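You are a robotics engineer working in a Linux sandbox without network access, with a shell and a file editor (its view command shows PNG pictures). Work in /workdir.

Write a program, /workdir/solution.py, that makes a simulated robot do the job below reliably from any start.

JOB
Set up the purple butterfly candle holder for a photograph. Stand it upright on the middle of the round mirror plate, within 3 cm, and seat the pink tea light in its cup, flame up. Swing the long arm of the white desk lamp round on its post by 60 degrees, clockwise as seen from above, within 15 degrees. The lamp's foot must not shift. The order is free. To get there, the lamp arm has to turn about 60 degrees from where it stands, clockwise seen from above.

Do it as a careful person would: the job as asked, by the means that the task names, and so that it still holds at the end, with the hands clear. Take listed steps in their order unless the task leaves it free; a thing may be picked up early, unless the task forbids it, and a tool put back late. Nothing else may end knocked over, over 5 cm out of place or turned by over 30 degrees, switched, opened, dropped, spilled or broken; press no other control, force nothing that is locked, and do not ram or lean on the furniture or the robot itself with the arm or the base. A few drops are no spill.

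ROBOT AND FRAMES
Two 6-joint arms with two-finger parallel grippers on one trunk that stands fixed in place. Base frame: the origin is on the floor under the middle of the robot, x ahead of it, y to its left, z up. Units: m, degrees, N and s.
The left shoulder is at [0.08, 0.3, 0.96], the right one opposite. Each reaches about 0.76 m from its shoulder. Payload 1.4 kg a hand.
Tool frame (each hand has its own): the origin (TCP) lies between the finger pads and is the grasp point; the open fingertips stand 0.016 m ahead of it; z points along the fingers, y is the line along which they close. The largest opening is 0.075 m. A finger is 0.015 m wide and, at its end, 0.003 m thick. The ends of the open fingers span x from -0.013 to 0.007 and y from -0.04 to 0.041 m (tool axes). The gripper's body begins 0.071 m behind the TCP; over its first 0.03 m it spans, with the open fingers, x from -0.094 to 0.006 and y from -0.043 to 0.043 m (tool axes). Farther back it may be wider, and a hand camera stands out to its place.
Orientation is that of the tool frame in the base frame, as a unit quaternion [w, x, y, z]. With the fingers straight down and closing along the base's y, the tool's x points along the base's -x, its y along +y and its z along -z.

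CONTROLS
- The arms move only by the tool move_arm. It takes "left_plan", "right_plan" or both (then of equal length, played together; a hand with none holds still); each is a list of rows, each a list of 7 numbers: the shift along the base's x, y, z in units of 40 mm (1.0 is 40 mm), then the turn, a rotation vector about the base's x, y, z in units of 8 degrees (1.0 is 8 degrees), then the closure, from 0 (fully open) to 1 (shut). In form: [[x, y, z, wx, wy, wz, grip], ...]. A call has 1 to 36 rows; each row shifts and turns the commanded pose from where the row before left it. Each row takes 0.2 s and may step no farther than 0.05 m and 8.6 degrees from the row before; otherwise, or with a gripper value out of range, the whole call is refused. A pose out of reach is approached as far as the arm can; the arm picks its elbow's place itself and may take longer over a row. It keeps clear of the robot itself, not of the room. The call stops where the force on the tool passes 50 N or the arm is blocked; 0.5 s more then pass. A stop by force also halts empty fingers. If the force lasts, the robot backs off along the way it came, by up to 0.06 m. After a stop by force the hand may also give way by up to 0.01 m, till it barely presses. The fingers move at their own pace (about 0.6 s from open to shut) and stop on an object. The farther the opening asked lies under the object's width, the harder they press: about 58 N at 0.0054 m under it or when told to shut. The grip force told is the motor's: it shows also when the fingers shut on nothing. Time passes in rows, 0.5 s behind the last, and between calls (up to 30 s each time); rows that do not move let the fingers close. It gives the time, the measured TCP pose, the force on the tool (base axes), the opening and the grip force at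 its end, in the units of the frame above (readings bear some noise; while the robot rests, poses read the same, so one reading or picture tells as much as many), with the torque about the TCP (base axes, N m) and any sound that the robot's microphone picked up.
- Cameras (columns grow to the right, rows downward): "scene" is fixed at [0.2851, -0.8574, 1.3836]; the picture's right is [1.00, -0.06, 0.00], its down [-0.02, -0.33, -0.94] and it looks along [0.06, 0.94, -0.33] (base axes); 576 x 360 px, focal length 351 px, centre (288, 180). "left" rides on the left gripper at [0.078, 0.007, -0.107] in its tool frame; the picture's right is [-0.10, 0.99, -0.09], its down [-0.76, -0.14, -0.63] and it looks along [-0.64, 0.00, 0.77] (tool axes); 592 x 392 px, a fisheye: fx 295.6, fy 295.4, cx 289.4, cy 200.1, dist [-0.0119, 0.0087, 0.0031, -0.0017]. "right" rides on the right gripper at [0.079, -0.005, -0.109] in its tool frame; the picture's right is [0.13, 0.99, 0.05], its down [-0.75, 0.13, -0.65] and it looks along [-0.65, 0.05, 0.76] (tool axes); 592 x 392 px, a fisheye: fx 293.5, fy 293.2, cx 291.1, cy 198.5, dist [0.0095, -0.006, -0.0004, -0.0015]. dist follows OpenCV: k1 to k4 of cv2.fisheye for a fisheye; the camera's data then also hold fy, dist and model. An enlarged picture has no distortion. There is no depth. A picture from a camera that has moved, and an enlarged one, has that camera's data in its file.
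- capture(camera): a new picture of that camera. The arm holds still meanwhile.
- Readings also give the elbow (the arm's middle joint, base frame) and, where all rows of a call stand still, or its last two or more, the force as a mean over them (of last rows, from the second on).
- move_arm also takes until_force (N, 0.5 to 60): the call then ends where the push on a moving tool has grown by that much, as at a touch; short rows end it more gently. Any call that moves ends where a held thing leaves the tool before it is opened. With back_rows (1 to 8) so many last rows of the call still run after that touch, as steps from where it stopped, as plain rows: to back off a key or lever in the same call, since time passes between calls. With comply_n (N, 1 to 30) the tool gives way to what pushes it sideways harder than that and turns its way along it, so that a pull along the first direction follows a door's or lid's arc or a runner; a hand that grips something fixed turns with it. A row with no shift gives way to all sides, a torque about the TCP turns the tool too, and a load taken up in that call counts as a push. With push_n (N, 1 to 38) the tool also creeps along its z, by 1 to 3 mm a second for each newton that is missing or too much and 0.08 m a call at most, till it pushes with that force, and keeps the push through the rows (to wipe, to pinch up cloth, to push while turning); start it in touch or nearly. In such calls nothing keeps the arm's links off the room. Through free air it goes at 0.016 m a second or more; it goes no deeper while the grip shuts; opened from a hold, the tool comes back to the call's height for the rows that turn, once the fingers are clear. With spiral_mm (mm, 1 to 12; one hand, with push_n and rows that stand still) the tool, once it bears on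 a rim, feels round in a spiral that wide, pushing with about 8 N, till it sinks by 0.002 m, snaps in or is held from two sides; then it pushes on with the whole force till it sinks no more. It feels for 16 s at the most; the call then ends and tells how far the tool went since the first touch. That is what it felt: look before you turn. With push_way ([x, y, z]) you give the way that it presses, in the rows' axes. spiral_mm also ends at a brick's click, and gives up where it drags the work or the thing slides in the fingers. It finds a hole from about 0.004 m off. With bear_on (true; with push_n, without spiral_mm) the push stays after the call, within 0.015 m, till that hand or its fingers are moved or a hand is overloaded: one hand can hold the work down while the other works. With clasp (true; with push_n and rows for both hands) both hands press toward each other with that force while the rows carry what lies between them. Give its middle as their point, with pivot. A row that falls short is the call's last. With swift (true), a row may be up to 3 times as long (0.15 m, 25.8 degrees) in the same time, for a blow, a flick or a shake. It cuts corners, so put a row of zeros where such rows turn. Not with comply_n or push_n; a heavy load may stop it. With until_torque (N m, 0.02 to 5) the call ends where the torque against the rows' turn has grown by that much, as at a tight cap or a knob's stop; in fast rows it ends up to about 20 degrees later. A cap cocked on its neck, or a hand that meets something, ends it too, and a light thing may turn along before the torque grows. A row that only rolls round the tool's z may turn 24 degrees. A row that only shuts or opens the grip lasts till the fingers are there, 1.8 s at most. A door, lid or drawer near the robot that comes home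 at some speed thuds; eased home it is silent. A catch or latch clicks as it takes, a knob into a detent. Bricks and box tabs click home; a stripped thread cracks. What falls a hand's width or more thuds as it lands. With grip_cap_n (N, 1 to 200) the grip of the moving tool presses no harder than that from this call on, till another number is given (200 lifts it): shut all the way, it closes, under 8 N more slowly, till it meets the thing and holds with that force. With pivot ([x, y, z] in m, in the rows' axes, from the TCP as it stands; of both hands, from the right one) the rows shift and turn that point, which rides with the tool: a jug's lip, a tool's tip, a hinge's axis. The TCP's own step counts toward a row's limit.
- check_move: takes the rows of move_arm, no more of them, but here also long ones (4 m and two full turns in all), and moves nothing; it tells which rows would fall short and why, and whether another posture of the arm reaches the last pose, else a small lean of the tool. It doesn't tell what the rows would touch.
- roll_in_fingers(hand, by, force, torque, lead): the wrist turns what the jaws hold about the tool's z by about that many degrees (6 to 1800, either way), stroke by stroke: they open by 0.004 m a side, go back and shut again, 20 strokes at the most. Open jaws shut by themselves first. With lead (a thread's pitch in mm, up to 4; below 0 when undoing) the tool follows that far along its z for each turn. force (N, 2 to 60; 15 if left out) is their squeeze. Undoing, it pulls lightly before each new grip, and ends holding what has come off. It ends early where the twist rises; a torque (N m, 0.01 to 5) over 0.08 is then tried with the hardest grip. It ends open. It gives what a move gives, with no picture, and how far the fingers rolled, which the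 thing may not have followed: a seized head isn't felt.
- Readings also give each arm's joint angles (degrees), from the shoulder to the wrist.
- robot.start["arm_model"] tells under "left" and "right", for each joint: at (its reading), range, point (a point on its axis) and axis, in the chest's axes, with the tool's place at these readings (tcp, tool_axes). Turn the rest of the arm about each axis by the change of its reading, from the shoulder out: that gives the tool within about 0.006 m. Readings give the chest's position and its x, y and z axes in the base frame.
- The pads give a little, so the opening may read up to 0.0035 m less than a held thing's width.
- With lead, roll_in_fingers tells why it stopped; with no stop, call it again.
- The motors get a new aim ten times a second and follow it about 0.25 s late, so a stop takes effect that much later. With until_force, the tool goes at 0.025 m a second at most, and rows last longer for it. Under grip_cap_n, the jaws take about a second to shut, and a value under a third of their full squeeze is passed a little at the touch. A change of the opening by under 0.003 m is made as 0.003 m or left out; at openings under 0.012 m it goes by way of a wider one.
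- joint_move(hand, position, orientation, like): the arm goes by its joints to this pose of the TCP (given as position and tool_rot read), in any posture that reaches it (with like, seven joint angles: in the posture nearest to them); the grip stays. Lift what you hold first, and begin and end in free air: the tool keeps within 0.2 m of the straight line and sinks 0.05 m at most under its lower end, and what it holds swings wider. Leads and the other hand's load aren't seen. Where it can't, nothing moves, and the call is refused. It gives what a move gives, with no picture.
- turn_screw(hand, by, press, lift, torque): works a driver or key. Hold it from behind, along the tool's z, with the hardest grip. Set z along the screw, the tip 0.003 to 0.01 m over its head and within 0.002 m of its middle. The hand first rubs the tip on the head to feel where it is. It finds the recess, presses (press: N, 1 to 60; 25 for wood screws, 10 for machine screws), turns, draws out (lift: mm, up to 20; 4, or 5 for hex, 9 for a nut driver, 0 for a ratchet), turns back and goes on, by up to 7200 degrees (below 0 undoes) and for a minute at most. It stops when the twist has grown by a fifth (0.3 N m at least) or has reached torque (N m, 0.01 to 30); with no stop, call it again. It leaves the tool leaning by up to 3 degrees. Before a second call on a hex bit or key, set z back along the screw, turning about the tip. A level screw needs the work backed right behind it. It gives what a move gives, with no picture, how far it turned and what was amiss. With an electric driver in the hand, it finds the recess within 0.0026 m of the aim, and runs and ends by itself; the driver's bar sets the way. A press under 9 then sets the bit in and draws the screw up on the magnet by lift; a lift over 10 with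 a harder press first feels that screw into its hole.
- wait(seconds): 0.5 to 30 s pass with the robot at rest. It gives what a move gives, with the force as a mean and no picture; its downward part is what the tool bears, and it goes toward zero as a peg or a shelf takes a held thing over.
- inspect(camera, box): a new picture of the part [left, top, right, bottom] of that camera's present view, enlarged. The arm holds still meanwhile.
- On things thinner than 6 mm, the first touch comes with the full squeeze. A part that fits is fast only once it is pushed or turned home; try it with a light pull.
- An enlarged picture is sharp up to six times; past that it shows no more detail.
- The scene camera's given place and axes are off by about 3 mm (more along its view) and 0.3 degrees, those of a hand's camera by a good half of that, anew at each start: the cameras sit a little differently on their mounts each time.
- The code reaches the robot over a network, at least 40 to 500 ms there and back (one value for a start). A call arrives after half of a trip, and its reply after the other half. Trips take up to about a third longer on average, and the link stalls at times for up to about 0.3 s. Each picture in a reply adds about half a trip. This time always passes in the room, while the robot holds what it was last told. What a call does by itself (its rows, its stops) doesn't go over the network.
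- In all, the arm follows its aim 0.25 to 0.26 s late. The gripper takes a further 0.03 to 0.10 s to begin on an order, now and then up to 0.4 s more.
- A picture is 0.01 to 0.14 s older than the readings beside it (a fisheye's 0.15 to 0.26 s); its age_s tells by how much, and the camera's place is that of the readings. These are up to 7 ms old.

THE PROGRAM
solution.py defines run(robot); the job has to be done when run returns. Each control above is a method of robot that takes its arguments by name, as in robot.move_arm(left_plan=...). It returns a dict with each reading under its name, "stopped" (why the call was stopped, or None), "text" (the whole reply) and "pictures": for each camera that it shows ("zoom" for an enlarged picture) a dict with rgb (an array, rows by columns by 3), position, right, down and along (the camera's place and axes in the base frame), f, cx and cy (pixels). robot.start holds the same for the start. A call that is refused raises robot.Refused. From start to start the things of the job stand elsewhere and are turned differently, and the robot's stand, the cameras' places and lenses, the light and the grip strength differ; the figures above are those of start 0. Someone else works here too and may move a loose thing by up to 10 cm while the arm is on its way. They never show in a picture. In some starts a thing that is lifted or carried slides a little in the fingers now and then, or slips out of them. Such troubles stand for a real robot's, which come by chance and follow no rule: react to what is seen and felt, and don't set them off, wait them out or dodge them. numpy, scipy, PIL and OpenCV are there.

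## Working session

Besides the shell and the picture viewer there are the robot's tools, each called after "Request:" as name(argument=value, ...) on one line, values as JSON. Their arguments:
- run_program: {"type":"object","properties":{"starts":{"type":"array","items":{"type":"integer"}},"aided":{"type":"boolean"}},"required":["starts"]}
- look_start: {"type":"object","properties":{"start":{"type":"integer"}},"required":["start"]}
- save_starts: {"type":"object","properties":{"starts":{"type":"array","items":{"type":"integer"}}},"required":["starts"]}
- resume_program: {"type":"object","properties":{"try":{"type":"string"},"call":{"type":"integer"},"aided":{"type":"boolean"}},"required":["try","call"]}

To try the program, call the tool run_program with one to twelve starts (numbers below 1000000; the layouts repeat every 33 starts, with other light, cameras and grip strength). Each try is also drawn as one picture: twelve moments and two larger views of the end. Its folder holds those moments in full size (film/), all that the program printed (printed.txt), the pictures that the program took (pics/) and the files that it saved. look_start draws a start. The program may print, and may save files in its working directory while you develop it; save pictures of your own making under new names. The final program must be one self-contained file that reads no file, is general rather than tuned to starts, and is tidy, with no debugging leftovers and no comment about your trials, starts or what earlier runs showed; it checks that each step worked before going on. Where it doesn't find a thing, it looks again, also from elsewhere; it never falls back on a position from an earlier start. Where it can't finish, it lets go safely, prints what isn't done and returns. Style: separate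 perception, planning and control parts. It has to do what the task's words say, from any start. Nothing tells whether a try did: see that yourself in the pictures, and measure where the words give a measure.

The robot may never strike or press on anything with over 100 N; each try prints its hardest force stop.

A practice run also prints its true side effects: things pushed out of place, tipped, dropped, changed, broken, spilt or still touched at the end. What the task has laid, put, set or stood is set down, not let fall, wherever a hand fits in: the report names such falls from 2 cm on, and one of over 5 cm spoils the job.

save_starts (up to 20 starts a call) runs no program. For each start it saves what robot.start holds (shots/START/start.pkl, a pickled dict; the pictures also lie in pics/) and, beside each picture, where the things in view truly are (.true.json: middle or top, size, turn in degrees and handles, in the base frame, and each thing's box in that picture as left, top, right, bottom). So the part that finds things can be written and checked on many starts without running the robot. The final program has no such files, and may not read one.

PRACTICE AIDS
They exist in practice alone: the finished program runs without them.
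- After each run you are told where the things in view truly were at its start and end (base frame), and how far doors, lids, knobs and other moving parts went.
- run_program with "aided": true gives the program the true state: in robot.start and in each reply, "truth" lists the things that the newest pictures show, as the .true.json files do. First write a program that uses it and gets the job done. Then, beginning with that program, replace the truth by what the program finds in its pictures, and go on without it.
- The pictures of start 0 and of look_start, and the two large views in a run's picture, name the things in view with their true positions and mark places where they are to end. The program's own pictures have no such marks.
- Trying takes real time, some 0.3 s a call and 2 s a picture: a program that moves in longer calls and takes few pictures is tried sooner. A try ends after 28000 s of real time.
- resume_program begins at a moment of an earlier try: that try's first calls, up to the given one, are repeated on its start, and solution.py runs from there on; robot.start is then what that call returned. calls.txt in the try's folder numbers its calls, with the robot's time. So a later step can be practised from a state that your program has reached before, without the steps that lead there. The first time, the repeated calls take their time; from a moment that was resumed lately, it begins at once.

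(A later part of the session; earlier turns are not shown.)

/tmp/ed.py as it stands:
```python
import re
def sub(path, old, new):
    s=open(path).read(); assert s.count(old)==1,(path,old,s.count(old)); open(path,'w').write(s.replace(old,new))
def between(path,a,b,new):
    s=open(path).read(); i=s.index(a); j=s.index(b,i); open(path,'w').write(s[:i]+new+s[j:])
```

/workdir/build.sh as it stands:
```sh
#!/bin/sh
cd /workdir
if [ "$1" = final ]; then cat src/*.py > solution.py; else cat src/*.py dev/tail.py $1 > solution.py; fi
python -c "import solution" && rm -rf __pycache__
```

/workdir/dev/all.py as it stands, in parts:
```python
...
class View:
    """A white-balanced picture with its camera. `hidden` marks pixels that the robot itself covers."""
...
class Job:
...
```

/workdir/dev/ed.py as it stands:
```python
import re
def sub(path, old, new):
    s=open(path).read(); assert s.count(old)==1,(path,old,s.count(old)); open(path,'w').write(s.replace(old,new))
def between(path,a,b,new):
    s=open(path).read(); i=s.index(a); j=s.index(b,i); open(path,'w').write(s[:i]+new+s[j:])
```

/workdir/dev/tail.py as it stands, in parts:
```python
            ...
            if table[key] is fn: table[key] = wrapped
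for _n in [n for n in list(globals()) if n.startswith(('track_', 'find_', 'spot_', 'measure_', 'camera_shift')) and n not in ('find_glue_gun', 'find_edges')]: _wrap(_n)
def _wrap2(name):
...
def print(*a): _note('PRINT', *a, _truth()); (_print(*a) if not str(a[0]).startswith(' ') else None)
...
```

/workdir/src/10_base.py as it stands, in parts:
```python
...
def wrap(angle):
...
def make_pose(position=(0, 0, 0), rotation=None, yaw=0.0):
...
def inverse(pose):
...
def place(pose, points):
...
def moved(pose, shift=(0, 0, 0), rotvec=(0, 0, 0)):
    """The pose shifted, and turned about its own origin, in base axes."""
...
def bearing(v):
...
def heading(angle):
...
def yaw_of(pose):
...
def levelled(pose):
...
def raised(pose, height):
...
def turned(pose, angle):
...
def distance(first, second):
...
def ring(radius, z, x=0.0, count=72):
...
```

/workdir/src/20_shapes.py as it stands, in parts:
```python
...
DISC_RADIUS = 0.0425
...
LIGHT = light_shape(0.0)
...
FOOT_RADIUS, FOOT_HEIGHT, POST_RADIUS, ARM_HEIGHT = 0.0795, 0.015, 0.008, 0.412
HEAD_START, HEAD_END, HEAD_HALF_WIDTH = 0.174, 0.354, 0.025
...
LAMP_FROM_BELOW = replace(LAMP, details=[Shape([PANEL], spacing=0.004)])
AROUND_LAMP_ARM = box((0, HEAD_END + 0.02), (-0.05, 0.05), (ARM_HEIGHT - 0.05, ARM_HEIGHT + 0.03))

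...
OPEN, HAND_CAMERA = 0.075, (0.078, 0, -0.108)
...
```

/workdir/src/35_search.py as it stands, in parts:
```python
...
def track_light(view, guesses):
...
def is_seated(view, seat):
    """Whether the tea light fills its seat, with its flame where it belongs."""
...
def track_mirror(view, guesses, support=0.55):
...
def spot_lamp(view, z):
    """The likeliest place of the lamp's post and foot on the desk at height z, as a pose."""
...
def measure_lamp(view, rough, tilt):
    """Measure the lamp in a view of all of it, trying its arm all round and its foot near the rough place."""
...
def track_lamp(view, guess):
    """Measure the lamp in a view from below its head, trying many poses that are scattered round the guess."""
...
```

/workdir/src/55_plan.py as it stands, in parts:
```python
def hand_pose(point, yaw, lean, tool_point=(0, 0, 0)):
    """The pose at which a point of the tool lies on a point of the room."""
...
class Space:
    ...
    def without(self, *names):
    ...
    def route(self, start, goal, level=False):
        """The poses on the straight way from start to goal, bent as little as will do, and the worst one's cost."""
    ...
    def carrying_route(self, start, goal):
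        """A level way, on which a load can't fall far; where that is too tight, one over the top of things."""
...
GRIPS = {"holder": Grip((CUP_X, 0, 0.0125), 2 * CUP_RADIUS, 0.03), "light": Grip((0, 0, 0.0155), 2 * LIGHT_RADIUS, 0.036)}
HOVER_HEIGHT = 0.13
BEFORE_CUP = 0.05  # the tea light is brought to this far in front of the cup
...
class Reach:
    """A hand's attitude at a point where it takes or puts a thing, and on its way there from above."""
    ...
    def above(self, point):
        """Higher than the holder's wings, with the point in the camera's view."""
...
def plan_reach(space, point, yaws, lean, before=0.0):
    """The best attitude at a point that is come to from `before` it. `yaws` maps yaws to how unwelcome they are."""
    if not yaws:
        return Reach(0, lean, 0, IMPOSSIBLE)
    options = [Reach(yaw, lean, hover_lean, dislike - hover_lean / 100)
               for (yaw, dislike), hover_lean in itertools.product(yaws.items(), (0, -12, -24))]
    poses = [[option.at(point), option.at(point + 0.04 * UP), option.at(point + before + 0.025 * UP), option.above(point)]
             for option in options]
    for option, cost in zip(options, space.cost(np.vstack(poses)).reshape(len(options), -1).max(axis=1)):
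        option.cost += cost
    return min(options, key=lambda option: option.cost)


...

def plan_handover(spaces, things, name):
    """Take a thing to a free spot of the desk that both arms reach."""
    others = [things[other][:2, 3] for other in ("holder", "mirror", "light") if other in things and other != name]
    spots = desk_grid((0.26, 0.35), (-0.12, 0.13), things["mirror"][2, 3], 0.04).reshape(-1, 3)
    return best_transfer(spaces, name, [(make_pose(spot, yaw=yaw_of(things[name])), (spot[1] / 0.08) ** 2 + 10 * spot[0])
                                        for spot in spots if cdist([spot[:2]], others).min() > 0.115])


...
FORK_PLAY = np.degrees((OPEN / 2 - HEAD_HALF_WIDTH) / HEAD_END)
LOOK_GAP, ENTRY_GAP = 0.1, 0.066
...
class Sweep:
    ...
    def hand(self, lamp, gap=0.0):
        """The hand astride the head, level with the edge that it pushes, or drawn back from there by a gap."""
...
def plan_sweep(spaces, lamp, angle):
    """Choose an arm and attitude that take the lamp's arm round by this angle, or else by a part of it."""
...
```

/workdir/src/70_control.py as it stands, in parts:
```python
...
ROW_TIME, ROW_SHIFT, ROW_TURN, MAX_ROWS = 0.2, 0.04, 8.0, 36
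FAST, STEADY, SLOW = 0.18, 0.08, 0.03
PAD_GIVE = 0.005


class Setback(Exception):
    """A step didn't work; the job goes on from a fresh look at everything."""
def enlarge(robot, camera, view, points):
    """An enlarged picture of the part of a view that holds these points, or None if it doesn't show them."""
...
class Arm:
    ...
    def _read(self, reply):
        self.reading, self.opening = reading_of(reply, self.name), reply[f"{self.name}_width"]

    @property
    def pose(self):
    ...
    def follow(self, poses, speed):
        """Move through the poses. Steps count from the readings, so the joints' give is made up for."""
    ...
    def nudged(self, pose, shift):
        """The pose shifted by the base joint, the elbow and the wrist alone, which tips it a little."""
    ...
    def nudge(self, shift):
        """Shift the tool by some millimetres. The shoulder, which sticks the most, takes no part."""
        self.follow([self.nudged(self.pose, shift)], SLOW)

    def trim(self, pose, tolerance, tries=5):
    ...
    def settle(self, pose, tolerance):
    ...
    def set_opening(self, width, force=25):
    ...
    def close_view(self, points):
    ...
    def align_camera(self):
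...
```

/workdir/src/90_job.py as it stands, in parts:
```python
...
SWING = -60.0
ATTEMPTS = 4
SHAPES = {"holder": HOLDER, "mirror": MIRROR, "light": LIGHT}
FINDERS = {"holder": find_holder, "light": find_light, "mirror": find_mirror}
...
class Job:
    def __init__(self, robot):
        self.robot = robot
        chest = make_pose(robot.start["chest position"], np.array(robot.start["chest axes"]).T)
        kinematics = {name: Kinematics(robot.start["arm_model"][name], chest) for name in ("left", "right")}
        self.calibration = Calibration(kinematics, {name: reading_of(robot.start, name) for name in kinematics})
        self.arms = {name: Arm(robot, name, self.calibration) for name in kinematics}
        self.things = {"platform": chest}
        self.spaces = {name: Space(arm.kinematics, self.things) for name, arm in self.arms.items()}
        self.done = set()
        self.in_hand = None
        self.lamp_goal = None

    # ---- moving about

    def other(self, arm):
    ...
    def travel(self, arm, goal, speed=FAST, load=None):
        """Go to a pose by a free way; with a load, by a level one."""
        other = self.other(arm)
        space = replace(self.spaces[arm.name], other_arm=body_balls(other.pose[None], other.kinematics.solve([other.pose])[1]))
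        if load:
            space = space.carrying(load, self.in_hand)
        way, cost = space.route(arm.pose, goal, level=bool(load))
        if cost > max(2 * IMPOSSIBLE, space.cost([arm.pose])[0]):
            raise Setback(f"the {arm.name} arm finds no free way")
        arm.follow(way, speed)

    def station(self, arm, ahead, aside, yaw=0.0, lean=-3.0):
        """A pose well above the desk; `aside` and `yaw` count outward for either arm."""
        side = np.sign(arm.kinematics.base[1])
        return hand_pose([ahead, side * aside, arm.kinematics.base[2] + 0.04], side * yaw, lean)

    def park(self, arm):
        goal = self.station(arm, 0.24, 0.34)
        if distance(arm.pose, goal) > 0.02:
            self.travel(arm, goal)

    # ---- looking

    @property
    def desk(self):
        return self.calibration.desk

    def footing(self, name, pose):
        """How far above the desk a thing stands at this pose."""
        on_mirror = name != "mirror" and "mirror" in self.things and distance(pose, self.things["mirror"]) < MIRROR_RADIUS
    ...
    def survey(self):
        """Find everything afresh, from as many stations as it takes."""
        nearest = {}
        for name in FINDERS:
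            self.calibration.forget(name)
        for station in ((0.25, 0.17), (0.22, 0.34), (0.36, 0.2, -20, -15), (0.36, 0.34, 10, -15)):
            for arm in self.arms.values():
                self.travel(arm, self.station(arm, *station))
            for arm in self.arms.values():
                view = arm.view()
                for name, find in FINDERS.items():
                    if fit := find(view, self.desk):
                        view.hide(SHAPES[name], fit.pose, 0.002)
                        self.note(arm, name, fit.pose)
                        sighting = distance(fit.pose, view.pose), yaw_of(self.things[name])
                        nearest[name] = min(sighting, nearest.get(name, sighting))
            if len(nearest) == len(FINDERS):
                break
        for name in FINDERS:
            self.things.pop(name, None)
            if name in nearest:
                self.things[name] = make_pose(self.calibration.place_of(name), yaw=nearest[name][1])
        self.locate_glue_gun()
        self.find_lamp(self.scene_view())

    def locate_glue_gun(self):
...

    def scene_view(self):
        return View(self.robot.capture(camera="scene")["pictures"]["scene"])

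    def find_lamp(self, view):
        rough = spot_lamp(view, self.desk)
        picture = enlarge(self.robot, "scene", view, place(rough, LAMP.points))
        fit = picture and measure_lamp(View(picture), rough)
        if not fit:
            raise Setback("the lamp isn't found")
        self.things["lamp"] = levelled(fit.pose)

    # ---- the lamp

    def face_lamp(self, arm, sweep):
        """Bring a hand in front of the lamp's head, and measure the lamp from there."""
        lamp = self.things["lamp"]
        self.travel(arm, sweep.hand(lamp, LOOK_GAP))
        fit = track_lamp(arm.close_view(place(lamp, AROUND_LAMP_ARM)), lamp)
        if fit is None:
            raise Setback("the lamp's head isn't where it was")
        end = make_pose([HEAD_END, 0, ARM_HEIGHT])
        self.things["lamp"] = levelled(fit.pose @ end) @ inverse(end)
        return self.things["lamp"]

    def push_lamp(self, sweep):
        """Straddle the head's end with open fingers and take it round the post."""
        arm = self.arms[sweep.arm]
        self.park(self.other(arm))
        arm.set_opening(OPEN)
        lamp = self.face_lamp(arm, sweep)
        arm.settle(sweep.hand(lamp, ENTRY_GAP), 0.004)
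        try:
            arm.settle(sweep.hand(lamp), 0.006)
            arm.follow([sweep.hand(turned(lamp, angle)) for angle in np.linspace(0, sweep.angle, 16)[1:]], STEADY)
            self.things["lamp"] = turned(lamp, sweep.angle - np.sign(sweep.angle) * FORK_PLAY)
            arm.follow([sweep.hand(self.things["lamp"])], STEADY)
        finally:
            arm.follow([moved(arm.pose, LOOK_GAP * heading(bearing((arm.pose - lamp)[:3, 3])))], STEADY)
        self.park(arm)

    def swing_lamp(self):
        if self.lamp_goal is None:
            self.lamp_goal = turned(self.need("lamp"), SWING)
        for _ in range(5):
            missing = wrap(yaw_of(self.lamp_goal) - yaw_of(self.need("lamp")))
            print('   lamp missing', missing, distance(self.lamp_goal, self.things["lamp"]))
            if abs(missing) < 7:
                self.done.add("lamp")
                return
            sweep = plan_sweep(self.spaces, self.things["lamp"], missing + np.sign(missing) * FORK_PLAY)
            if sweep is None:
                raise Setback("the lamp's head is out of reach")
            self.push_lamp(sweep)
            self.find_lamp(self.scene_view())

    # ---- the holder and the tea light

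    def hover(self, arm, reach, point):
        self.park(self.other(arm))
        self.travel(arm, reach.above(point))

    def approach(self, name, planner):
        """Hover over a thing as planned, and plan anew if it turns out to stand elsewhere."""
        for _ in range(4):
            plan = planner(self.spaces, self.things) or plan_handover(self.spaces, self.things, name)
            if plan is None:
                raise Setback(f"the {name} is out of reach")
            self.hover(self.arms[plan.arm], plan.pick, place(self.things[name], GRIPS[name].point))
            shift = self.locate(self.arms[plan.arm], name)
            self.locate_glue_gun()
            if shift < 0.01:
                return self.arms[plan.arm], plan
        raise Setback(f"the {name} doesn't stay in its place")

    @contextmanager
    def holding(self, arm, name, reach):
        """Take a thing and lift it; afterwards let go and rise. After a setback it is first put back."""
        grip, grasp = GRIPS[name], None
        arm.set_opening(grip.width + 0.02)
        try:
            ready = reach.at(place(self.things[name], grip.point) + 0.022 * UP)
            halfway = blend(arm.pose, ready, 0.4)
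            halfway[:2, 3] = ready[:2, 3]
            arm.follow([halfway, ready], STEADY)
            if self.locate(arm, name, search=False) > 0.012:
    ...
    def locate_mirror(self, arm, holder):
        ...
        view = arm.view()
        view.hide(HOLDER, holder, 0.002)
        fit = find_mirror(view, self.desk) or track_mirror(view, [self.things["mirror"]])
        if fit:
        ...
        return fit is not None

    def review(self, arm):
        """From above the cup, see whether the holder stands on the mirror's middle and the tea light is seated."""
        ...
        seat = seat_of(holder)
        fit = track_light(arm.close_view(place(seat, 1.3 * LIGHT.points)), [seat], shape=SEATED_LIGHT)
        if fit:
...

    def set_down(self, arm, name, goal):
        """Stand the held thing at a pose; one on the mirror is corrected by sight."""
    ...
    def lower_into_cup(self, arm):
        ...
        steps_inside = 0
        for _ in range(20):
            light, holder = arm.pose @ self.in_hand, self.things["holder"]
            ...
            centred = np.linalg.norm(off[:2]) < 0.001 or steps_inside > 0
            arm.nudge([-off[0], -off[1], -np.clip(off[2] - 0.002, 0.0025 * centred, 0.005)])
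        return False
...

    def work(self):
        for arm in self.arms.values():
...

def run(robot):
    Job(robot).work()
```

```bash
cd /workdir/dev && python - <<'E'
from ed import *
C='../src/70_control.py'
sub(C,'''FAST, STEADY, SLOW = 0.18, 0.08, 0.03
PAD_GIVE = 0.005
''','''FAST, STEADY, GENTLE, SLOW = 0.18, 0.08, 0.05, 0.03
PAD_GIVE = 0.005
PRESSING = 16.0  # an upward force reading beyond this isn't just the joints' friction
''')
sub(C,'''reply[f"{self.name}_width"]
''','''reply[f"{self.name}_width"]
        self.force = np.array(reply[f"{self.name}_contact_force"])
''')
sub(C,'''        self.follow([self.nudged(self.pose, shift)], SLOW)
''','''        if self.force[2] > PRESSING and shift[2] < 0:
            raise Setback(f"the {self.name} hand bears on something")
        self.follow([self.nudged(self.pose, np.clip(shift, -0.012, 0.02))], SLOW)
''')
sub('../src/20_shapes.py','''AROUND_LAMP_ARM =''','''AROUND_LAMP = np.vstack([ring(FOOT_RADIUS, 0), ring(HEAD_END, ARM_HEIGHT)])
AROUND_LAMP_ARM =''')
J='../src/90_job.py'
sub(J,'ATTEMPTS = 4','ATTEMPTS = 6')
sub(J,'''        self.lamp_goal = None
''','''        self.lamp_goal = None
        self.lamp_lookouts = itertools.cycle(["scene", "right", "left"])
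''')
sub(J,'''        """Go to a pose by a free way; with a load, by a level one."""''','''        """Go to a pose by a free way; `load` names the thing in the hand."""''')
sub(J,'''        way, cost = space.route(arm.pose, goal, level=bool(load))
''','''        way, cost = space.carrying_route(arm.pose, goal) if load else space.route(arm.pose, goal)
''')
sub(J,'''        self.locate_glue_gun()
        self.find_lamp(self.scene_view())
''','''        self.locate_glue_gun()
''')
between(J,'    def scene_view','    # ---- the holder and the tea light','''    # ---- the lamp

    def find_lamp(self):
        """Look for the lamp, each time with another camera."""
        camera = next(self.lamp_lookouts)
        if camera == "scene":
            view = View(self.robot.capture(camera="scene")["pictures"]["scene"])
            rough = spot_lamp(view, self.desk)
            picture = enlarge(self.robot, "scene", view, place(rough, AROUND_LAMP))
            fit = picture and measure_lamp(View(picture), rough, tilt=0.2)
        else:
            arm = self.arms[camera]
            self.park(self.other(arm))
            self.travel(arm, self.station(arm, 0.28, 0.28, yaw=-15, lean=-45))
            view = arm.view()
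            fit = measure_lamp(view, spot_lamp(view, self.desk), tilt=1.5)
        if not fit:
            raise Setback("the lamp isn't found")
        self.things["lamp"] = levelled(fit.pose)

    def locate_lamp(self, arm):
        """Measure the lamp from in front of its head. The first measure sets the goal."""
        lamp = self.things["lamp"]
        fit = track_lamp(arm.close_view(place(lamp, AROUND_LAMP_ARM)), lamp)
        if fit is None:
            raise Setback("the lamp's head isn't where it was expected")
        end = make_pose([HEAD_END, 0, ARM_HEIGHT])
        lamp = self.things["lamp"] = levelled(fit.pose @ end) @ inverse(end)
        if self.lamp_goal is None:
            self.lamp_goal = yaw_of(lamp) + SWING
        return lamp

    def swing_left(self):
        return SWING if self.lamp_goal is None else wrap(self.lamp_goal - yaw_of(self.things["lamp"]))

    def push_lamp(self, sweep):
        """Straddle the head's end with open fingers and take it round the post."""
        arm = self.arms[sweep.arm]
        self.park(self.other(arm))
        arm.set_opening(OPEN)
        self.travel(arm, sweep.hand(self.things["lamp"], LOOK_GAP))
        lamp = self.locate_lamp(arm)
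        arm.settle(sweep.hand(lamp, ENTRY_GAP), 0.004)
        try:
            arm.settle(sweep.hand(lamp), 0.006)
            arm.follow([sweep.hand(turned(lamp, angle)) for angle in np.linspace(0, sweep.angle, 16)[1:]], GENTLE)
            self.things["lamp"] = turned(lamp, sweep.angle - np.sign(sweep.angle) * FORK_PLAY)
            arm.follow([sweep.hand(self.things["lamp"])], STEADY)
        finally:
            arm.follow([moved(arm.pose, LOOK_GAP * heading(bearing((arm.pose - lamp)[:3, 3])))], STEADY)
        self.locate_lamp(arm)
        self.park(arm)

    def swing_lamp(self):
        self.find_lamp()
        for _ in range(4):
            angle = self.swing_left()
            sweep = plan_sweep(self.spaces, self.things["lamp"], angle + np.sign(angle) * FORK_PLAY)
            if sweep is None:
                raise Setback("the lamp's head is out of reach")
            self.push_lamp(sweep)
            print('   lamp missing', self.swing_left())
            if abs(self.swing_left()) < 7:
                self.done.add("lamp")
                return

''')
between(J,'        fit = track_light(arm.close_view(place(seat','    def set_down','''        if is_seated(arm.close_view(place(seat, 1.3 * LIGHT.points)), seat):
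            self.done.add("light")
            self.things.pop("light", None)

    def take_stock(self):
        """Survey the desk. Unless the three things plainly stand apart, see from above the cup what is done."""
        self.survey()
        self.done -= {"holder", "light"}
        holder = self.things.get("holder")
        if holder is None or all(distance(holder, self.things.get(name, holder)) > DISC_RADIUS for name in ("mirror", "light")):
            return
        arm, reach = plan_look_into_cup(self.spaces, holder)
        self.hover(self.arms[arm], reach, place(holder, GRIPS["holder"].point))
        self.review(self.arms[arm])

''')
sub(J,'track_mirror(view, [self.things["mirror"]])','track_mirror(view, [self.things.get("mirror", holder)])')
between(J,'    def work(self):','def run(robot)','''    # ---- all together

    def attempt(self, step):
        """Run a step. Tells whether it got to its end."""
        try:
            step()
        except (Setback, self.robot.Refused) as setback:
            print(f"Setback: {setback}.")
            return False
        return True

    def get_ready(self):
        for arm in self.arms.values():
            arm.follow([raised(arm.pose, 0.1)], FAST)
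            arm.align_camera()
        self.take_stock()

    def clear_hands(self):
        for arm in self.arms.values():
            self.park(arm)

    def work(self):
        steps = {"lamp": self.swing_lamp, "holder": self.stand_holder, "light": self.seat_light}
        tries = dict.fromkeys(steps, 0)
        self.attempt(self.get_ready)
        while part := next((part for part in steps if part not in self.done and tries[part] < ATTEMPTS), None):
            tries[part] += 1
            if not self.attempt(steps[part]) or part not in self.done:
                self.attempt(self.take_stock)
        self.attempt(self.clear_hands)
        left_undone = [words for part, words in PARTS.items() if part not in self.done]
        print(f"Not done: {'; '.join(left_undone)}." if left_undone else "All done.")


''')
sub(J,'''SHAPES = {''','''PARTS = {"lamp": "swinging the lamp's arm", "holder": "standing the holder on the mirror",
         "light": "seating the tea light"}
SHAPES = {''')
sub('../src/55_plan.py','''def plan_handover''','''def plan_look_into_cup(spaces, holder):
    """The arm and the attitude with which a hand best hovers over the holder's cup."""
    options = []
    for (arm, space), skew, lean in itertools.product(spaces.items(), range(-180, 180, 15), HOVER_LEANS):
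        reach = Reach(yaw_of(holder) + skew, 0, lean)
        cost = space.without("holder").cost([reach.above(place(holder, GRIPS["holder"].point))])[0]
        options.append((cost + abs(skew) / 30 - lean / 20, arm, reach))
    return min(options, key=lambda option: option[0])[1:]


def plan_handover''')
sub('../src/55_plan.py','itertools.product(yaws.items(), (0, -12, -24))','itertools.product(yaws.items(), HOVER_LEANS)')
sub('../src/55_plan.py','HOVER_HEIGHT = 0.13','HOVER_HEIGHT, HOVER_LEANS = 0.13, (0, -12, -24)')
sub('tail.py',"'camera_shift'))","'camera_shift', 'is_seated'))")
E
cat /tmp/a.txt | paste - - | cut -c1-140; pgrep -f t32.py
```

```text
5413
```

```bash
cd /workdir/dev; while pgrep -f "python t32.py" >/dev/null && [ $((n+=1)) -lt 100 ]; do [ -s /tmp/a.txt ] && break; sleep 5; done; cat /tmp/a.txt | paste - - | cut -c1-140
```

```text
(no output)
```

```bash
cd /workdir/dev; ps aux | grep -v grep | grep python | cut -c1-200; ls -la /tmp/a.txt; timeout 100 python -u t32.py | head -8
```

```text
-rw-r--r-- 1 agent agent 0 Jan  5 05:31 /tmp/a.txt
019_start7 5 [-1. -1.  2.]   -0.8 0.88 1.80 3.3s
019_start7 8 [-1. -0.  2.]   -2.8 0.86 1.75 3.4s
019_start7 11 [ 1. -2.  1.]    0.2 0.82 1.66 3.4s
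019_start7 61 [-1. -0.  2.]   -0.8 0.75 1.51 3.5s
019_start32 5 [ 1. -0. -2.]    0.6 0.84 1.72 3.3s
019_start32 8 [-1.  2. -1.]   -1.8 0.87 1.76 3.3s
019_start32 11 [-1.  2. -1.]   -4.4 0.85 1.68 3.3s
019_start30 5 [-2.  6. -6.]    0.2 0.85 1.74 3.3sTraceback (most recent call last):
  File "/workdir/dev/t32.py", line 13, in <module>
    print(f[2:-4],i,d(t.pose),'%.2f %.2f %.1fs'%(t.support,t.length,time.time()-t0))
    ~~~~~^^^^^^^^^^^^^^^^^^^^^^^^^^^^^^^^^^^^^^^^^^^^^^^^^^^^^^^^^^^^^^^^^^^^^^^^^^^
BrokenPipeError: [Errno 32] Broken pipe
```

```bash
cd /workdir; cat > dev/x_lamp.py <<'E'

def _run(robot):
    job = Job(robot); job.get_ready()
    for _ in range(3):
        job.attempt(job.find_lamp)
E
./build.sh dev/x_lamp.py; sleep 45; cat /tmp/a.txt | paste - - | cut -c1-140
```

```text
019_start7 5 [-1. -1.  2.]   -0.8 0.88 1.80 3.5s	019_start7 8 [-1. -0.  2.]   -2.8 0.86 1.75 3.4s
019_start7 11 [ 1. -2.  1.]    0.2 0.82 1.66 3.6s	019_start7 61 [-1. -0.  2.]   -0.8 0.75 1.51 3.7s
019_start32 5 [ 1. -0. -2.]    0.6 0.84 1.72 3.5s	019_start32 8 [-1.  2. -1.]   -1.8 0.87 1.76 3.5s
019_start32 11 [-1.  2. -1.]   -4.4 0.85 1.68 3.4s	019_start30 5 [-2.  6. -6.]    0.2 0.85 1.74 3.5s
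019_start30 8 [-2.  6. -6.]    2.0 0.86 1.77 3.5s	019_start30 11 [-2.  6. -5.]    0.8 0.84 1.69 3.5s
019_start30 21 [-2.  6. -5.]    0.8 0.86 1.72 3.5s	019_start3 5 [1. 0. 3.]    0.9 0.94 1.90 3.3s
019_start3 8 [ 1. -0.  3.]    1.5 0.86 1.77 3.3s	019_start29 5 [-4.  3. -5.]    1.7 0.87 1.75 3.3s
019_start29 8 [-3.  3. -5.]    1.7 0.80 1.60 3.4s	019_start29 11 [-3.  4. -6.]    1.5 0.87 1.74 3.3s
019_start29 59 [-3.  5. -6.]    1.5 0.86 1.72 3.4s	019_start29 69 [-3.  4. -6.]    1.6 0.86 1.72 3.3s
019_start29 79 [-3. 20. -9.]    2.6 0.83 1.66 3.3s	019_start27 5 [ 1. -1. -3.]    0.9 0.91 1.76 3.4s
019_start27 8 [ 2.  1. -4.]    0.3 0.83 1.71 3.4s	019_start27 11 [10.  7. -8.]  -52.9 0.75 1.52 3.5s
019_start27 15 [ 2.  0. -4.]   -0.2 0.91 1.86 3.5s	019_start27 86 [ 35.  31. -13.]  -86.1 0.66 1.29 3.5s
019_start27 96 [ 35.  31. -13.]  -86.0 0.68 1.33 3.5s	019_start27 106 [ 35.  31. -13.]  -84.1 0.66 1.30 3.6s
019_start21 5 [ 8. -9.  0.]    0.7 0.86 1.77 3.4s	019_start21 8 [ 8. -9.  0.]    2.2 0.86 1.76 3.6s
019_start21 11 [ 7. -8.  1.]   -0.8 0.86 1.73 3.5s	019_start2 5 [-6. -5.  6.]    1.1 0.83 1.52 3.0s
019_start2 9 [-6. -5.  6.]    0.0 0.82 1.50 3.0s	019_start2 14 [-6. -5.  6.]    1.0 0.84 1.54 2.9s
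019_start2 17 [-6. -5.  6.]    0.3 0.92 1.68 2.9s	019_start2 30 [-6. -5.  6.]    0.1 0.93 1.71 2.9s
019_start15 5 [-2. -8. -1.]    0.5 0.86 1.74 3.4s	019_start15 8 [-2. -7. -0.]   -0.0 0.89 1.82 3.5s
019_start15 11 [-2. -7. -0.]   -0.4 0.87 1.77 3.3s	019_start1 5 [ 1. -7.  6.]    0.5 0.84 1.73 3.5s
019_start1 8 [ 2. -9.  6.]    2.8 0.86 1.76 3.3s	019_start1 11 [ 2. -9.  6.]    1.4 0.85 1.72 3.4s
018_start8 5 [ 1. -3. -5.]    0.7 0.87 1.80 3.3s	018_start8 8 [ 2. -5. -6.]    2.3 0.83 1.68 3.3s
018_start8 11 [ 1. -2. -5.]   -0.0 0.90 1.84 3.4s	018_start5 5 [18. 30. -9.]    0.8 0.85 1.65 3.3s
018_start5 8 [ 0. 11. -8.]    2.5 0.87 1.78 3.3s	018_start5 11 [ 2. 13. -9.]   -0.4 0.86 1.76 3.3s
018_start4 5 [26. 21. -5.]    0.7 0.85 1.68 3.3s	018_start4 8 [ 8.  1. -1.]   -0.2 0.93 1.90 3.3s
018_start4 11 [ 8. -0. -1.]    0.6 0.89 1.80 3.3s	018_start4 29 [ 8. -0. -1.]    0.6 0.89 1.81 3.4s
018_start3 25 [-1.  3.  1.]   -0.9 0.87 1.78 3.2s	018_start2 5 [-6. -5.  6.]    1.1 0.83 1.52 2.8s
018_start2 8 [-6. -5.  6.]    0.3 0.90 1.66 2.9s	018_start2 11 [-6. -4.  6.]   -0.3 0.89 1.64 2.9s
018_start2 26 [-6. -4.  6.]   -0.0 0.84 1.54 2.9s	018_start1 8 [ 0. -6.  7.]   -2.1 0.86 1.76 3.3s
018_start1 29 [ 3. -9.  5.]    1.4 0.87 1.75 3.4s	018_start0 5 [24. 30.  5.]    1.0 0.86 1.71 3.4s
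018_start0 8 [12. 10.  7.]    2.0 0.89 1.79 3.2s	018_start0 11 [11.  8.  8.]    1.1 0.88 1.79 3.5s
017_start9 5 [19. 25. -3.]    0.8 0.86 1.67 3.4s	017_start9 8 [ 2.  6. -1.]    2.7 0.90 1.83 3.3s
017_start9 11 [ 4.  8. -3.]   -1.1 0.89 1.81 3.5s	017_start6 5 [ 4.  6. -2.]    0.9 0.84 1.72 3.3s
017_start6 8 [ 3.  7. -2.]   -1.6 0.87 1.76 3.3s	017_start6 11 [ 2.  7. -2.]   -2.6 0.83 1.66 3.4s
017_start6 23 [ 2.  7. -1.]   -2.9 0.85 1.69 3.5s	017_start0 21 [11.  9.  7.]    1.0 0.88 1.80 3.5s
016_start12 5 [ 7. -3.  3.]    0.7 0.85 1.71 3.2s	016_start10 5 [  5. -13.   3.]    0.5 0.83 1.70 3.4s
014_start6 35 [ 2.  8. -1.]   -2.6 0.84 1.66 3.4s	014_start4 25 [ 8.  0. -1.]    0.5 0.87 1.77 3.7s
014_start0 37 [11.  8.  8.]    0.9 0.90 1.84 3.5s	
```

Request:
run_program(starts=[2,3,1], aided=true)

```text
start 2: the program ran to its end; ended at 40 s after 16 calls; force stops 0; side effects: none; picture: runs/020_start2/film.png
truly, at the start (base frame, m): plain butterfly candle holder middle [0.356, -0.243, 0.815], turned -99.0 degrees; mirror candle plate top [0.388, 0.13, 0.764], turned 161.0 degrees; pink battery tea light middle [0.437, 0.251, 0.78], turned -93.0 degrees; plain holder cup top [0.364, -0.245, 0.765], turned -91.0 degrees; lamp arm middle [0.749, -0.121, 1.173], turned to 50.0 degrees (shut -60.0, open 60.0); mirror candle plate middle [0.388, 0.13, 0.763], turned 161.0 degrees; hot glue stick middle [0.577, 0.316, 0.766], turned 116.0 degrees; hot glue stick middle [0.612, 0.146, 0.874], turned 19.0 degrees; glue gun switch middle [0.631, 0.153, 0.894], slid to 0.0 (shut 0.0, open 0.007); hot glue stick middle [0.65, 0.312, 0.766], turned 82.0 degrees; cordless glue gun middle [0.667, 0.165, 0.827], turned 19.0 degrees; glue gun trigger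 middle [0.649, 0.159, 0.839], slid to -0.0 (shut 0.0, open 0.008); silicone glue mat middle [0.652, 0.198, 0.762], turned -79.0 degrees; hot glue stick middle [0.495, 0.008, 0.767], turned -136.0 degrees; hot glue stick middle [0.508, -0.011, 0.767], turned -136.0 degrees; hot glue stick middle [0.501, -0.001, 0.767], turned -136.0 degrees
truly, at the end (base frame, m): plain butterfly candle holder middle [0.356, -0.243, 0.815], turned -99.0 degrees; mirror candle plate top [0.388, 0.13, 0.764], turned 161.0 degrees; pink battery tea light middle [0.437, 0.251, 0.78], turned -93.0 degrees; plain holder cup top [0.364, -0.245, 0.765], turned -91.0 degrees; lamp arm middle [0.749, -0.121, 1.173], turned to 50.0 degrees (shut -60.0, open 60.0); mirror candle plate middle [0.388, 0.13, 0.763], turned 161.0 degrees; hot glue stick middle [0.612, 0.146, 0.874], turned 19.0 degrees; hot glue stick middle [0.577, 0.316, 0.766], turned 116.0 degrees; glue gun switch middle [0.631, 0.153, 0.894], slid to 0.0 (shut 0.0, open 0.007); hot glue stick middle [0.495, 0.008, 0.767], turned -136.0 degrees; glue gun trigger middle [0.649, 0.159, 0.839], slid to -0.0 (shut 0.0, open 0.008); cordless glue gun middle [0.667, 0.165, 0.827], turned 19.0 degrees; hot glue stick middle [0.501, -0.001, 0.767], turned -136.0 degrees; glue stick tray middle [0.503, -0.001, 0.77], turned -136.0 degrees; hot glue stick middle [0.508, -0.011, 0.767], turned -136.0 degrees; hot glue stick middle [0.65, 0.312, 0.766], turned 82.0 degrees
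truly, parts that move: lamp arm turns from -60 (shut) to 60 (open) degrees: 50 at the start, 50 to 50 on the way, 50 at the end; glue gun switch slides from 0 (shut) to 7 (open) mm: 0 at the start, 0 to 0 on the way, 0 at the end; glue gun trigger slides from 0 (shut) to 8 (open) mm: -0 at the start, -0 to -0 on the way, -0 at the end
Setback: the lamp isn't found.

start 3: the program ran to its end; ended at 34 s after 16 calls; force stops 0; side effects: none; picture: runs/020_start3/film.png
truly, at the start (base frame, m): plain butterfly candle holder middle [0.46, 0.102, 0.815], turned -58.0 degrees; mirror candle plate top [0.29, 0.302, 0.764], turned -119.0 degrees; pink battery tea light middle [0.212, 0.389, 0.78], turned -99.0 degrees; plain holder cup top [0.467, 0.107, 0.765], turned -50.0 degrees; lamp arm middle [0.666, 0.385, 1.173], turned to 50.0 degrees (shut -60.0, open 60.0); hot glue stick middle [0.426, 0.268, 0.767], turned -61.0 degrees; glue stick tray middle [0.437, 0.274, 0.77], turned -61.0 degrees; hot glue stick middle [0.438, 0.272, 0.767], turned -61.0 degrees; hot glue stick middle [0.45, 0.276, 0.767], turned -61.0 degrees; hot glue stick middle [0.391, 0.463, 0.874], turned 67.0 degrees; mirror candle plate middle [0.29, 0.302, 0.763], turned -119.0 degrees; glue gun charger middle [0.532, 0.293, 0.772], turned -37.0 degrees; glue gun switch middle [0.399, 0.482, 0.894], slid to 0.0 (shut 0.0, open 0.007); cordless glue gun middle [0.414, 0.517, 0.827], turned 67.0 degrees; silicone glue mat middle [0.379, 0.527, 0.762], turned -31.0 degrees; glue gun charger cord middle [0.667, 0.268, 0.77]
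truly, at the end (base frame, m): plain butterfly candle holder middle [0.46, 0.102, 0.815], turned -58.0 degrees; mirror candle plate top [0.29, 0.302, 0.764], turned -119.0 degrees; pink battery tea light middle [0.212, 0.389, 0.78], turned -99.0 degrees; plain holder cup top [0.467, 0.107, 0.765], turned -50.0 degrees; lamp arm middle [0.666, 0.385, 1.173], turned to 50.0 degrees (shut -60.0, open 60.0); mirror candle plate middle [0.29, 0.302, 0.763], turned -119.0 degrees; hot glue stick middle [0.391, 0.463, 0.874], turned 67.0 degrees; glue gun switch middle [0.399, 0.482, 0.894], slid to 0.0 (shut 0.0, open 0.007); hot glue stick middle [0.426, 0.268, 0.767], turned -61.0 degrees; hot glue stick middle [0.438, 0.272, 0.767], turned -61.0 degrees; glue stick tray middle [0.437, 0.274, 0.77], turned -61.0 degrees; hot glue stick middle [0.45, 0.276, 0.767], turned -61.0 degrees; glue gun trigger middle [0.407, 0.499, 0.839], slid to -0.0 (shut 0.0, open 0.008); cordless glue gun middle [0.414, 0.517, 0.827], turned 67.0 degrees; glue gun charger middle [0.532, 0.293, 0.772], turned -37.0 degrees; silicone glue mat middle [0.379, 0.527, 0.762], turned -31.0 degrees
truly, parts that move: lamp arm turns from -60 (shut) to 60 (open) degrees: 50 at the start, 50 to 50 on the way, 50 at the end; glue gun switch slides from 0 (shut) to 7 (open) mm: 0 at the start, 0 to 0 on the way, 0 at the end; glue gun trigger slides from 0 (shut) to 8 (open) mm: -0 at the start, -0 to -0 on the way, -0 at the end

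start 1: the program ran to its end; ended at 33 s after 16 calls; force stops 0; side effects: none; picture: runs/020_start1/film.png
truly, at the start (base frame, m): plain butterfly candle holder middle [0.374, -0.095, 0.818], turned -76.0 degrees; mirror candle plate top [0.334, 0.031, 0.767], turned -31.0 degrees; pink battery tea light middle [0.372, 0.256, 0.783], turned 102.0 degrees; plain holder cup top [0.382, -0.093, 0.768], turned -68.0 degrees; lamp arm middle [0.69, -0.082, 1.176], turned to 50.0 degrees (shut -60.0, open 60.0); hot glue stick middle [0.431, 0.352, 0.769], turned 118.0 degrees; hot glue stick middle [0.468, 0.165, 0.877], turned 5.0 degrees; glue gun switch middle [0.488, 0.166, 0.897], slid to 0.0 (shut 0.0, open 0.007); glue gun trigger middle [0.508, 0.168, 0.842], slid to -0.0 (shut 0.0, open 0.008); cordless glue gun middle [0.526, 0.169, 0.83], turned 5.0 degrees; hot glue stick middle [0.503, 0.405, 0.768], turned 120.0 degrees; silicone glue mat middle [0.52, 0.205, 0.765], turned -93.0 degrees; glue gun charger cord middle [0.638, -0.158, 0.773]; mirror candle plate middle [0.334, 0.031, 0.766], turned -31.0 degrees; hot glue stick middle [0.445, -0.02, 0.77], turned -73.0 degrees; hot glue stick middle [0.457, -0.019, 0.77], turned -73.0 degrees
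truly, at the end (base frame, m): plain butterfly candle holder middle [0.374, -0.095, 0.818], turned -76.0 degrees; mirror candle plate top [0.334, 0.031, 0.767], turned -31.0 degrees; pink battery tea light middle [0.372, 0.256, 0.783], turned 102.0 degrees; plain holder cup top [0.382, -0.093, 0.768], turned -68.0 degrees; lamp arm middle [0.69, -0.082, 1.176], turned to 50.0 degrees (shut -60.0, open 60.0); hot glue stick middle [0.468, 0.165, 0.877], turned 5.0 degrees; glue gun switch middle [0.488, 0.166, 0.897], slid to 0.0 (shut 0.0, open 0.007); hot glue stick middle [0.431, 0.352, 0.769], turned 118.0 degrees; glue gun trigger middle [0.508, 0.168, 0.842], slid to -0.0 (shut 0.0, open 0.008); cordless glue gun middle [0.526, 0.169, 0.83], turned 5.0 degrees; hot glue stick middle [0.503, 0.405, 0.768], turned 120.0 degrees; silicone glue mat middle [0.52, 0.205, 0.765], turned -93.0 degrees; mirror candle plate middle [0.334, 0.031, 0.766], turned -31.0 degrees; hot glue stick middle [0.445, -0.02, 0.77], turned -73.0 degrees; glue stick tray middle [0.458, -0.017, 0.773], turned -73.0 degrees; hot glue stick middle [0.457, -0.019, 0.77], turned -73.0 degrees
truly, parts that move: lamp arm turns from -60 (shut) to 60 (open) degrees: 50 at the start, 50 to 50 on the way, 50 at the end; glue gun switch slides from 0 (shut) to 7 (open) mm: 0 at the start, 0 to 0 on the way, 0 at the end; glue gun trigger slides from 0 (shut) to 8 (open) mm: -0 at the start, -0 to -0 on the way, -0 at the end
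```

```bash
cd /workdir; python dev/lampt.py 020_start1 020_start2 020_start3 | cut -c60-; grep -h "spot_lamp" runs/020_start2/trace.txt; cd dev; python fits.py 3 0.9 020_start1:6,7 020_start2:6,7 020_start3:6,7
```

```text
earing 215.3 foot 166.6
earing 215.3 foot 166.6 measure_lamp [871.  45. 771.] 215.7
earing 215.3 foot 166.6 measure_lamp [888.  69. 752.] 219.2
earing 215.3 foot 166.6 measure_lamp [870.  39. 747.] 205.6

earing 208.4 foot 159.7
earing 208.4 foot 159.7 measure_lamp [938. -15. 767.] 209.6
earing 208.4 foot 159.7 measure_lamp [915. -32. 764.] 158.8

aring 254.0 foot 205.3
aring 254.0 foot 205.3 measure_lamp [723. 601. 765.] 258.3
aring 254.0 foot 205.3 measure_lamp [804. 692. 760.] 222.1
aring 254.0 foot 205.3 measure_lamp [756. 615. 777.] 239.9
   12      spot_lamp 4 0.5s [938.  -40.  759.9] yaw 0.0 tilt 0.0
   27      spot_lamp 6 1.0s [944.  -22.  759.9] yaw 0.0 tilt 0.0
   39      spot_lamp 7 1.0s [980.  -22.  759.9] yaw 0.0 tilt 0.0
```

View /workdir/dev/m.png

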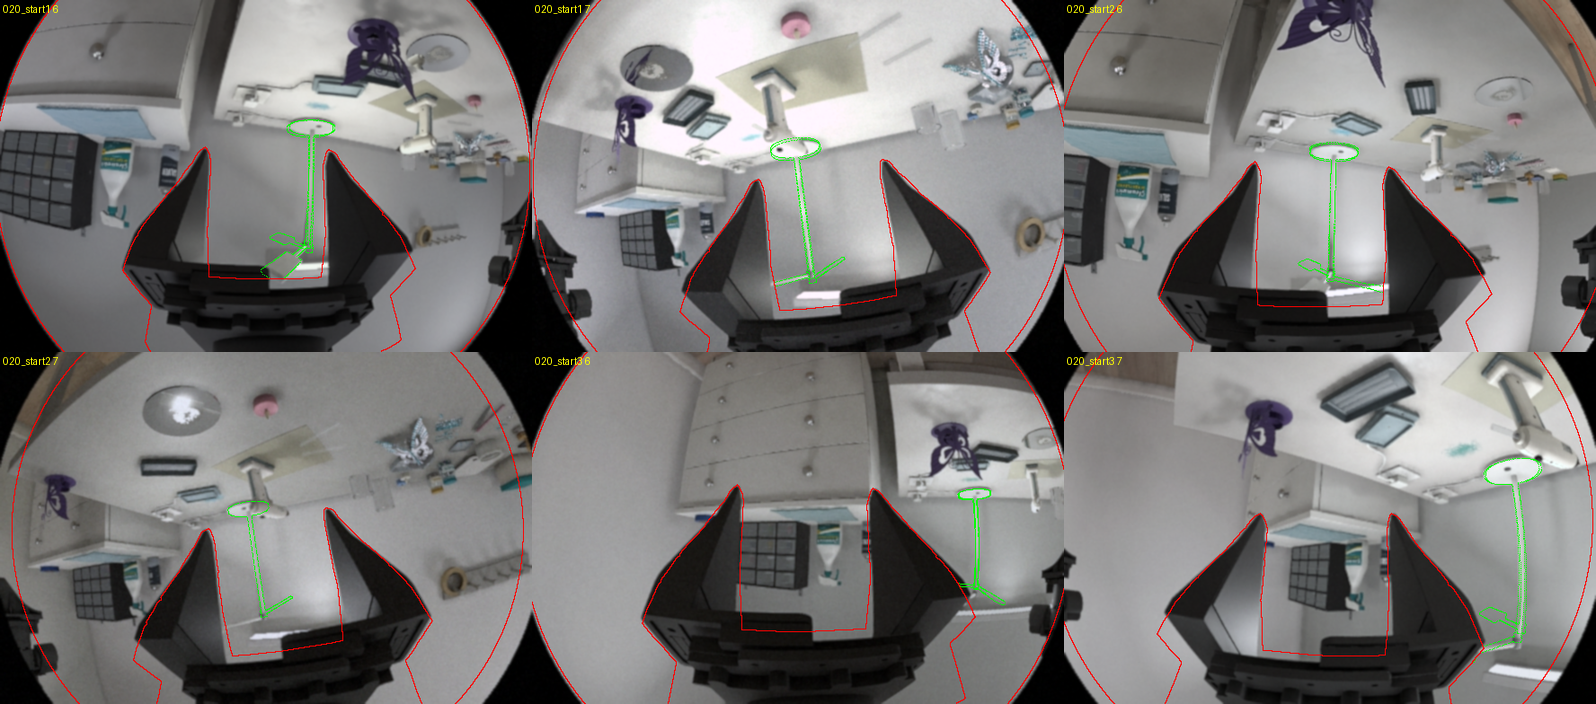

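```bash
cd /workdir/dev && python - <<'E'
from ed import *
J='../src/90_job.py'
between(J,'    def station(','    # ---- looking','''    def station(self, arm, ahead, aside, yaw=0.0, lean=-3.0, height=0.04):
        """Go to a pose well above the desk; `aside` and `yaw` count outward for either arm."""
        base = arm.kinematics.base
        goal = hand_pose([ahead, np.sign(base[1]) * aside, base[2] + height], np.sign(base[1]) * yaw, lean)
        if distance(arm.pose, goal) > 0.02:
            self.travel(arm, goal)

    def park(self, arm):
        self.station(arm, 0.24, 0.34)

''')
sub(J,'''        for station in ((0.25, 0.17), (0.22, 0.34), (0.36, 0.2, -20, -15), (0.36, 0.34, 10, -15)):
            for arm in self.arms.values():
                self.travel(arm, self.station(arm, *station))
''','''        for station in SURVEY_STATIONS:
            for arm in self.arms.values():
                self.station(arm, *station)
''')
sub(J,'SHAPES = {','''SURVEY_STATIONS = ((0.25, 0.17), (0.22, 0.34), (0.36, 0.2, -20, -15), (0.36, 0.34, 10, -15))
SHAPES = {''')
sub(J,'''        if camera == "scene":
''','''        if camera == "scene":
            for arm in self.arms.values():
                self.station(arm, *SURVEY_STATIONS[0])
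''')
sub(J,'self.travel(arm, self.station(arm, 0.28, 0.28, yaw=-15, lean=-45))','self.station(arm, 0.34, 0.28, yaw=-15, lean=-62, height=0.15)')
sub(J,'for _ in range(20):','for _ in range(30):')
sub(J,'0.0025 * centred','0.003 * centred')
E
cd ..; ./build.sh dev/x_lamp.py
```

```text
(no output)
```

Request:
run_program(starts=[2,3], aided=true)

```text
start 2: the program ran to its end; ended at 41 s after 16 calls; force stops 0; side effects: none; picture: runs/021_start2/film.png
truly, at the start (base frame, m): plain butterfly candle holder middle [0.356, -0.243, 0.815], turned -99.0 degrees; mirror candle plate top [0.388, 0.13, 0.764], turned 161.0 degrees; pink battery tea light middle [0.437, 0.251, 0.78], turned -93.0 degrees; plain holder cup top [0.364, -0.245, 0.765], turned -91.0 degrees; lamp arm middle [0.749, -0.121, 1.173], turned to 50.0 degrees (shut -60.0, open 60.0); mirror candle plate middle [0.388, 0.13, 0.763], turned 161.0 degrees; hot glue stick middle [0.577, 0.316, 0.766], turned 116.0 degrees; hot glue stick middle [0.612, 0.146, 0.874], turned 19.0 degrees; glue gun switch middle [0.631, 0.153, 0.894], slid to 0.0 (shut 0.0, open 0.007); hot glue stick middle [0.65, 0.312, 0.766], turned 82.0 degrees; cordless glue gun middle [0.667, 0.165, 0.827], turned 19.0 degrees; glue gun trigger middle [0.649, 0.159, 0.839], slid to -0.0 (shut 0.0, open 0.008); silicone glue mat middle [0.652, 0.198, 0.762], turned -79.0 degrees; hot glue stick middle [0.495, 0.008, 0.767], turned -136.0 degrees; hot glue stick middle [0.508, -0.011, 0.767], turned -136.0 degrees; hot glue stick middle [0.501, -0.001, 0.767], turned -136.0 degrees
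truly, at the end (base frame, m): plain butterfly candle holder middle [0.356, -0.243, 0.815], turned -99.0 degrees; mirror candle plate top [0.388, 0.13, 0.764], turned 161.0 degrees; pink battery tea light middle [0.437, 0.251, 0.78], turned -93.0 degrees; plain holder cup top [0.364, -0.245, 0.765], turned -91.0 degrees; lamp arm middle [0.749, -0.121, 1.173], turned to 50.0 degrees (shut -60.0, open 60.0); mirror candle plate middle [0.388, 0.13, 0.763], turned 161.0 degrees; hot glue stick middle [0.612, 0.146, 0.874], turned 19.0 degrees; glue gun switch middle [0.631, 0.153, 0.894], slid to 0.0 (shut 0.0, open 0.007); hot glue stick middle [0.577, 0.316, 0.766], turned 116.0 degrees; glue gun trigger middle [0.649, 0.159, 0.839], slid to -0.0 (shut 0.0, open 0.008); cordless glue gun middle [0.667, 0.165, 0.827], turned 19.0 degrees
truly, parts that move: lamp arm turns from -60 (shut) to 60 (open) degrees: 50 at the start, 50 to 50 on the way, 50 at the end; glue gun switch slides from 0 (shut) to 7 (open) mm: 0 at the start, 0 to 0 on the way, 0 at the end; glue gun trigger slides from 0 (shut) to 8 (open) mm: -0 at the start, -0 to -0 on the way, -0 at the end

start 3: the program ran to its end; ended at 35 s after 16 calls; force stops 0; side effects: none; picture: runs/021_start3/film.png
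truly, at the start (base frame, m): plain butterfly candle holder middle [0.46, 0.102, 0.815], turned -58.0 degrees; mirror candle plate top [0.29, 0.302, 0.764], turned -119.0 degrees; pink battery tea light middle [0.212, 0.389, 0.78], turned -99.0 degrees; plain holder cup top [0.467, 0.107, 0.765], turned -50.0 degrees; lamp arm middle [0.666, 0.385, 1.173], turned to 50.0 degrees (shut -60.0, open 60.0); hot glue stick middle [0.426, 0.268, 0.767], turned -61.0 degrees; glue stick tray middle [0.437, 0.274, 0.77], turned -61.0 degrees; hot glue stick middle [0.438, 0.272, 0.767], turned -61.0 degrees; hot glue stick middle [0.45, 0.276, 0.767], turned -61.0 degrees; hot glue stick middle [0.391, 0.463, 0.874], turned 67.0 degrees; mirror candle plate middle [0.29, 0.302, 0.763], turned -119.0 degrees; glue gun charger middle [0.532, 0.293, 0.772], turned -37.0 degrees; glue gun switch middle [0.399, 0.482, 0.894], slid to 0.0 (shut 0.0, open 0.007); cordless glue gun middle [0.414, 0.517, 0.827], turned 67.0 degrees; silicone glue mat middle [0.379, 0.527, 0.762], turned -31.0 degrees; glue gun charger cord middle [0.667, 0.268, 0.77]
truly, at the end (base frame, m): plain butterfly candle holder middle [0.46, 0.102, 0.815], turned -58.0 degrees; mirror candle plate top [0.29, 0.302, 0.764], turned -119.0 degrees; pink battery tea light middle [0.212, 0.389, 0.78], turned -99.0 degrees; plain holder cup top [0.467, 0.107, 0.765], turned -50.0 degrees; lamp arm middle [0.666, 0.385, 1.173], turned to 50.0 degrees (shut -60.0, open 60.0); glue gun switch middle [0.399, 0.482, 0.894], slid to 0.0 (shut 0.0, open 0.007); hot glue stick middle [0.391, 0.463, 0.874], turned 67.0 degrees; mirror candle plate middle [0.29, 0.302, 0.763], turned -119.0 degrees; hot glue stick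 middle [0.426, 0.268, 0.767], turned -61.0 degrees; hot glue stick middle [0.438, 0.272, 0.767], turned -61.0 degrees; glue gun trigger middle [0.407, 0.499, 0.839], slid to -0.0 (shut 0.0, open 0.008); glue stick tray middle [0.437, 0.274, 0.77], turned -61.0 degrees; hot glue stick middle [0.45, 0.276, 0.767], turned -61.0 degrees; cordless glue gun middle [0.414, 0.517, 0.827], turned 67.0 degrees; glue gun charger middle [0.532, 0.293, 0.772], turned -37.0 degrees; silicone glue mat middle [0.379, 0.527, 0.762], turned -31.0 degrees
truly, parts that move: lamp arm turns from -60 (shut) to 60 (open) degrees: 50 at the start, 50 to 50 on the way, 50 at the end; glue gun switch slides from 0 (shut) to 7 (open) mm: 0 at the start, 0 to 0 on the way, 0 at the end; glue gun trigger slides from 0 (shut) to 8 (open) mm: -0 at the start, -0 to -0 on the way, -0 at the end
```

```bash
cd /workdir; python dev/lampt.py 021_start2 021_start3 | cut -c60-; ./build.sh
```

```text
earing 208.4 foot 159.7
earing 208.4 foot 159.7 measure_lamp [937. -15. 767.] 209.3
earing 208.4 foot 159.7 measure_lamp [967.  -7. 758.] 207.9
earing 208.4 foot 159.7 measure_lamp [949.  -5. 769.] 208.4

aring 254.0 foot 205.3
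aring 254.0 foot 205.3 measure_lamp [723. 602. 764.] 255.0
aring 254.0 foot 205.3 measure_lamp [796. 705. 757.] 235.6
aring 254.0 foot 205.3 measure_lamp [753. 630. 780.] 251.3
```

```bash
cd /workdir; ./build.sh; tail -5 solution.py | cut -c1-100; rm -rf runs/00[3-9]_* runs/01[0-6]_*; df -h /workdir | tail -1
```

```text
def run(robot):
    try: _run(_Proxy(robot))
    except Exception: print(traceback.format_exc()[-700:])
    finally:
        pickle.dump(_LOG, open('log.pkl', 'wb')); open('trace.txt', 'w').write('\n'.join(_TXT).repla
/dev/vda        252G  3.8G   78G   5% /
```

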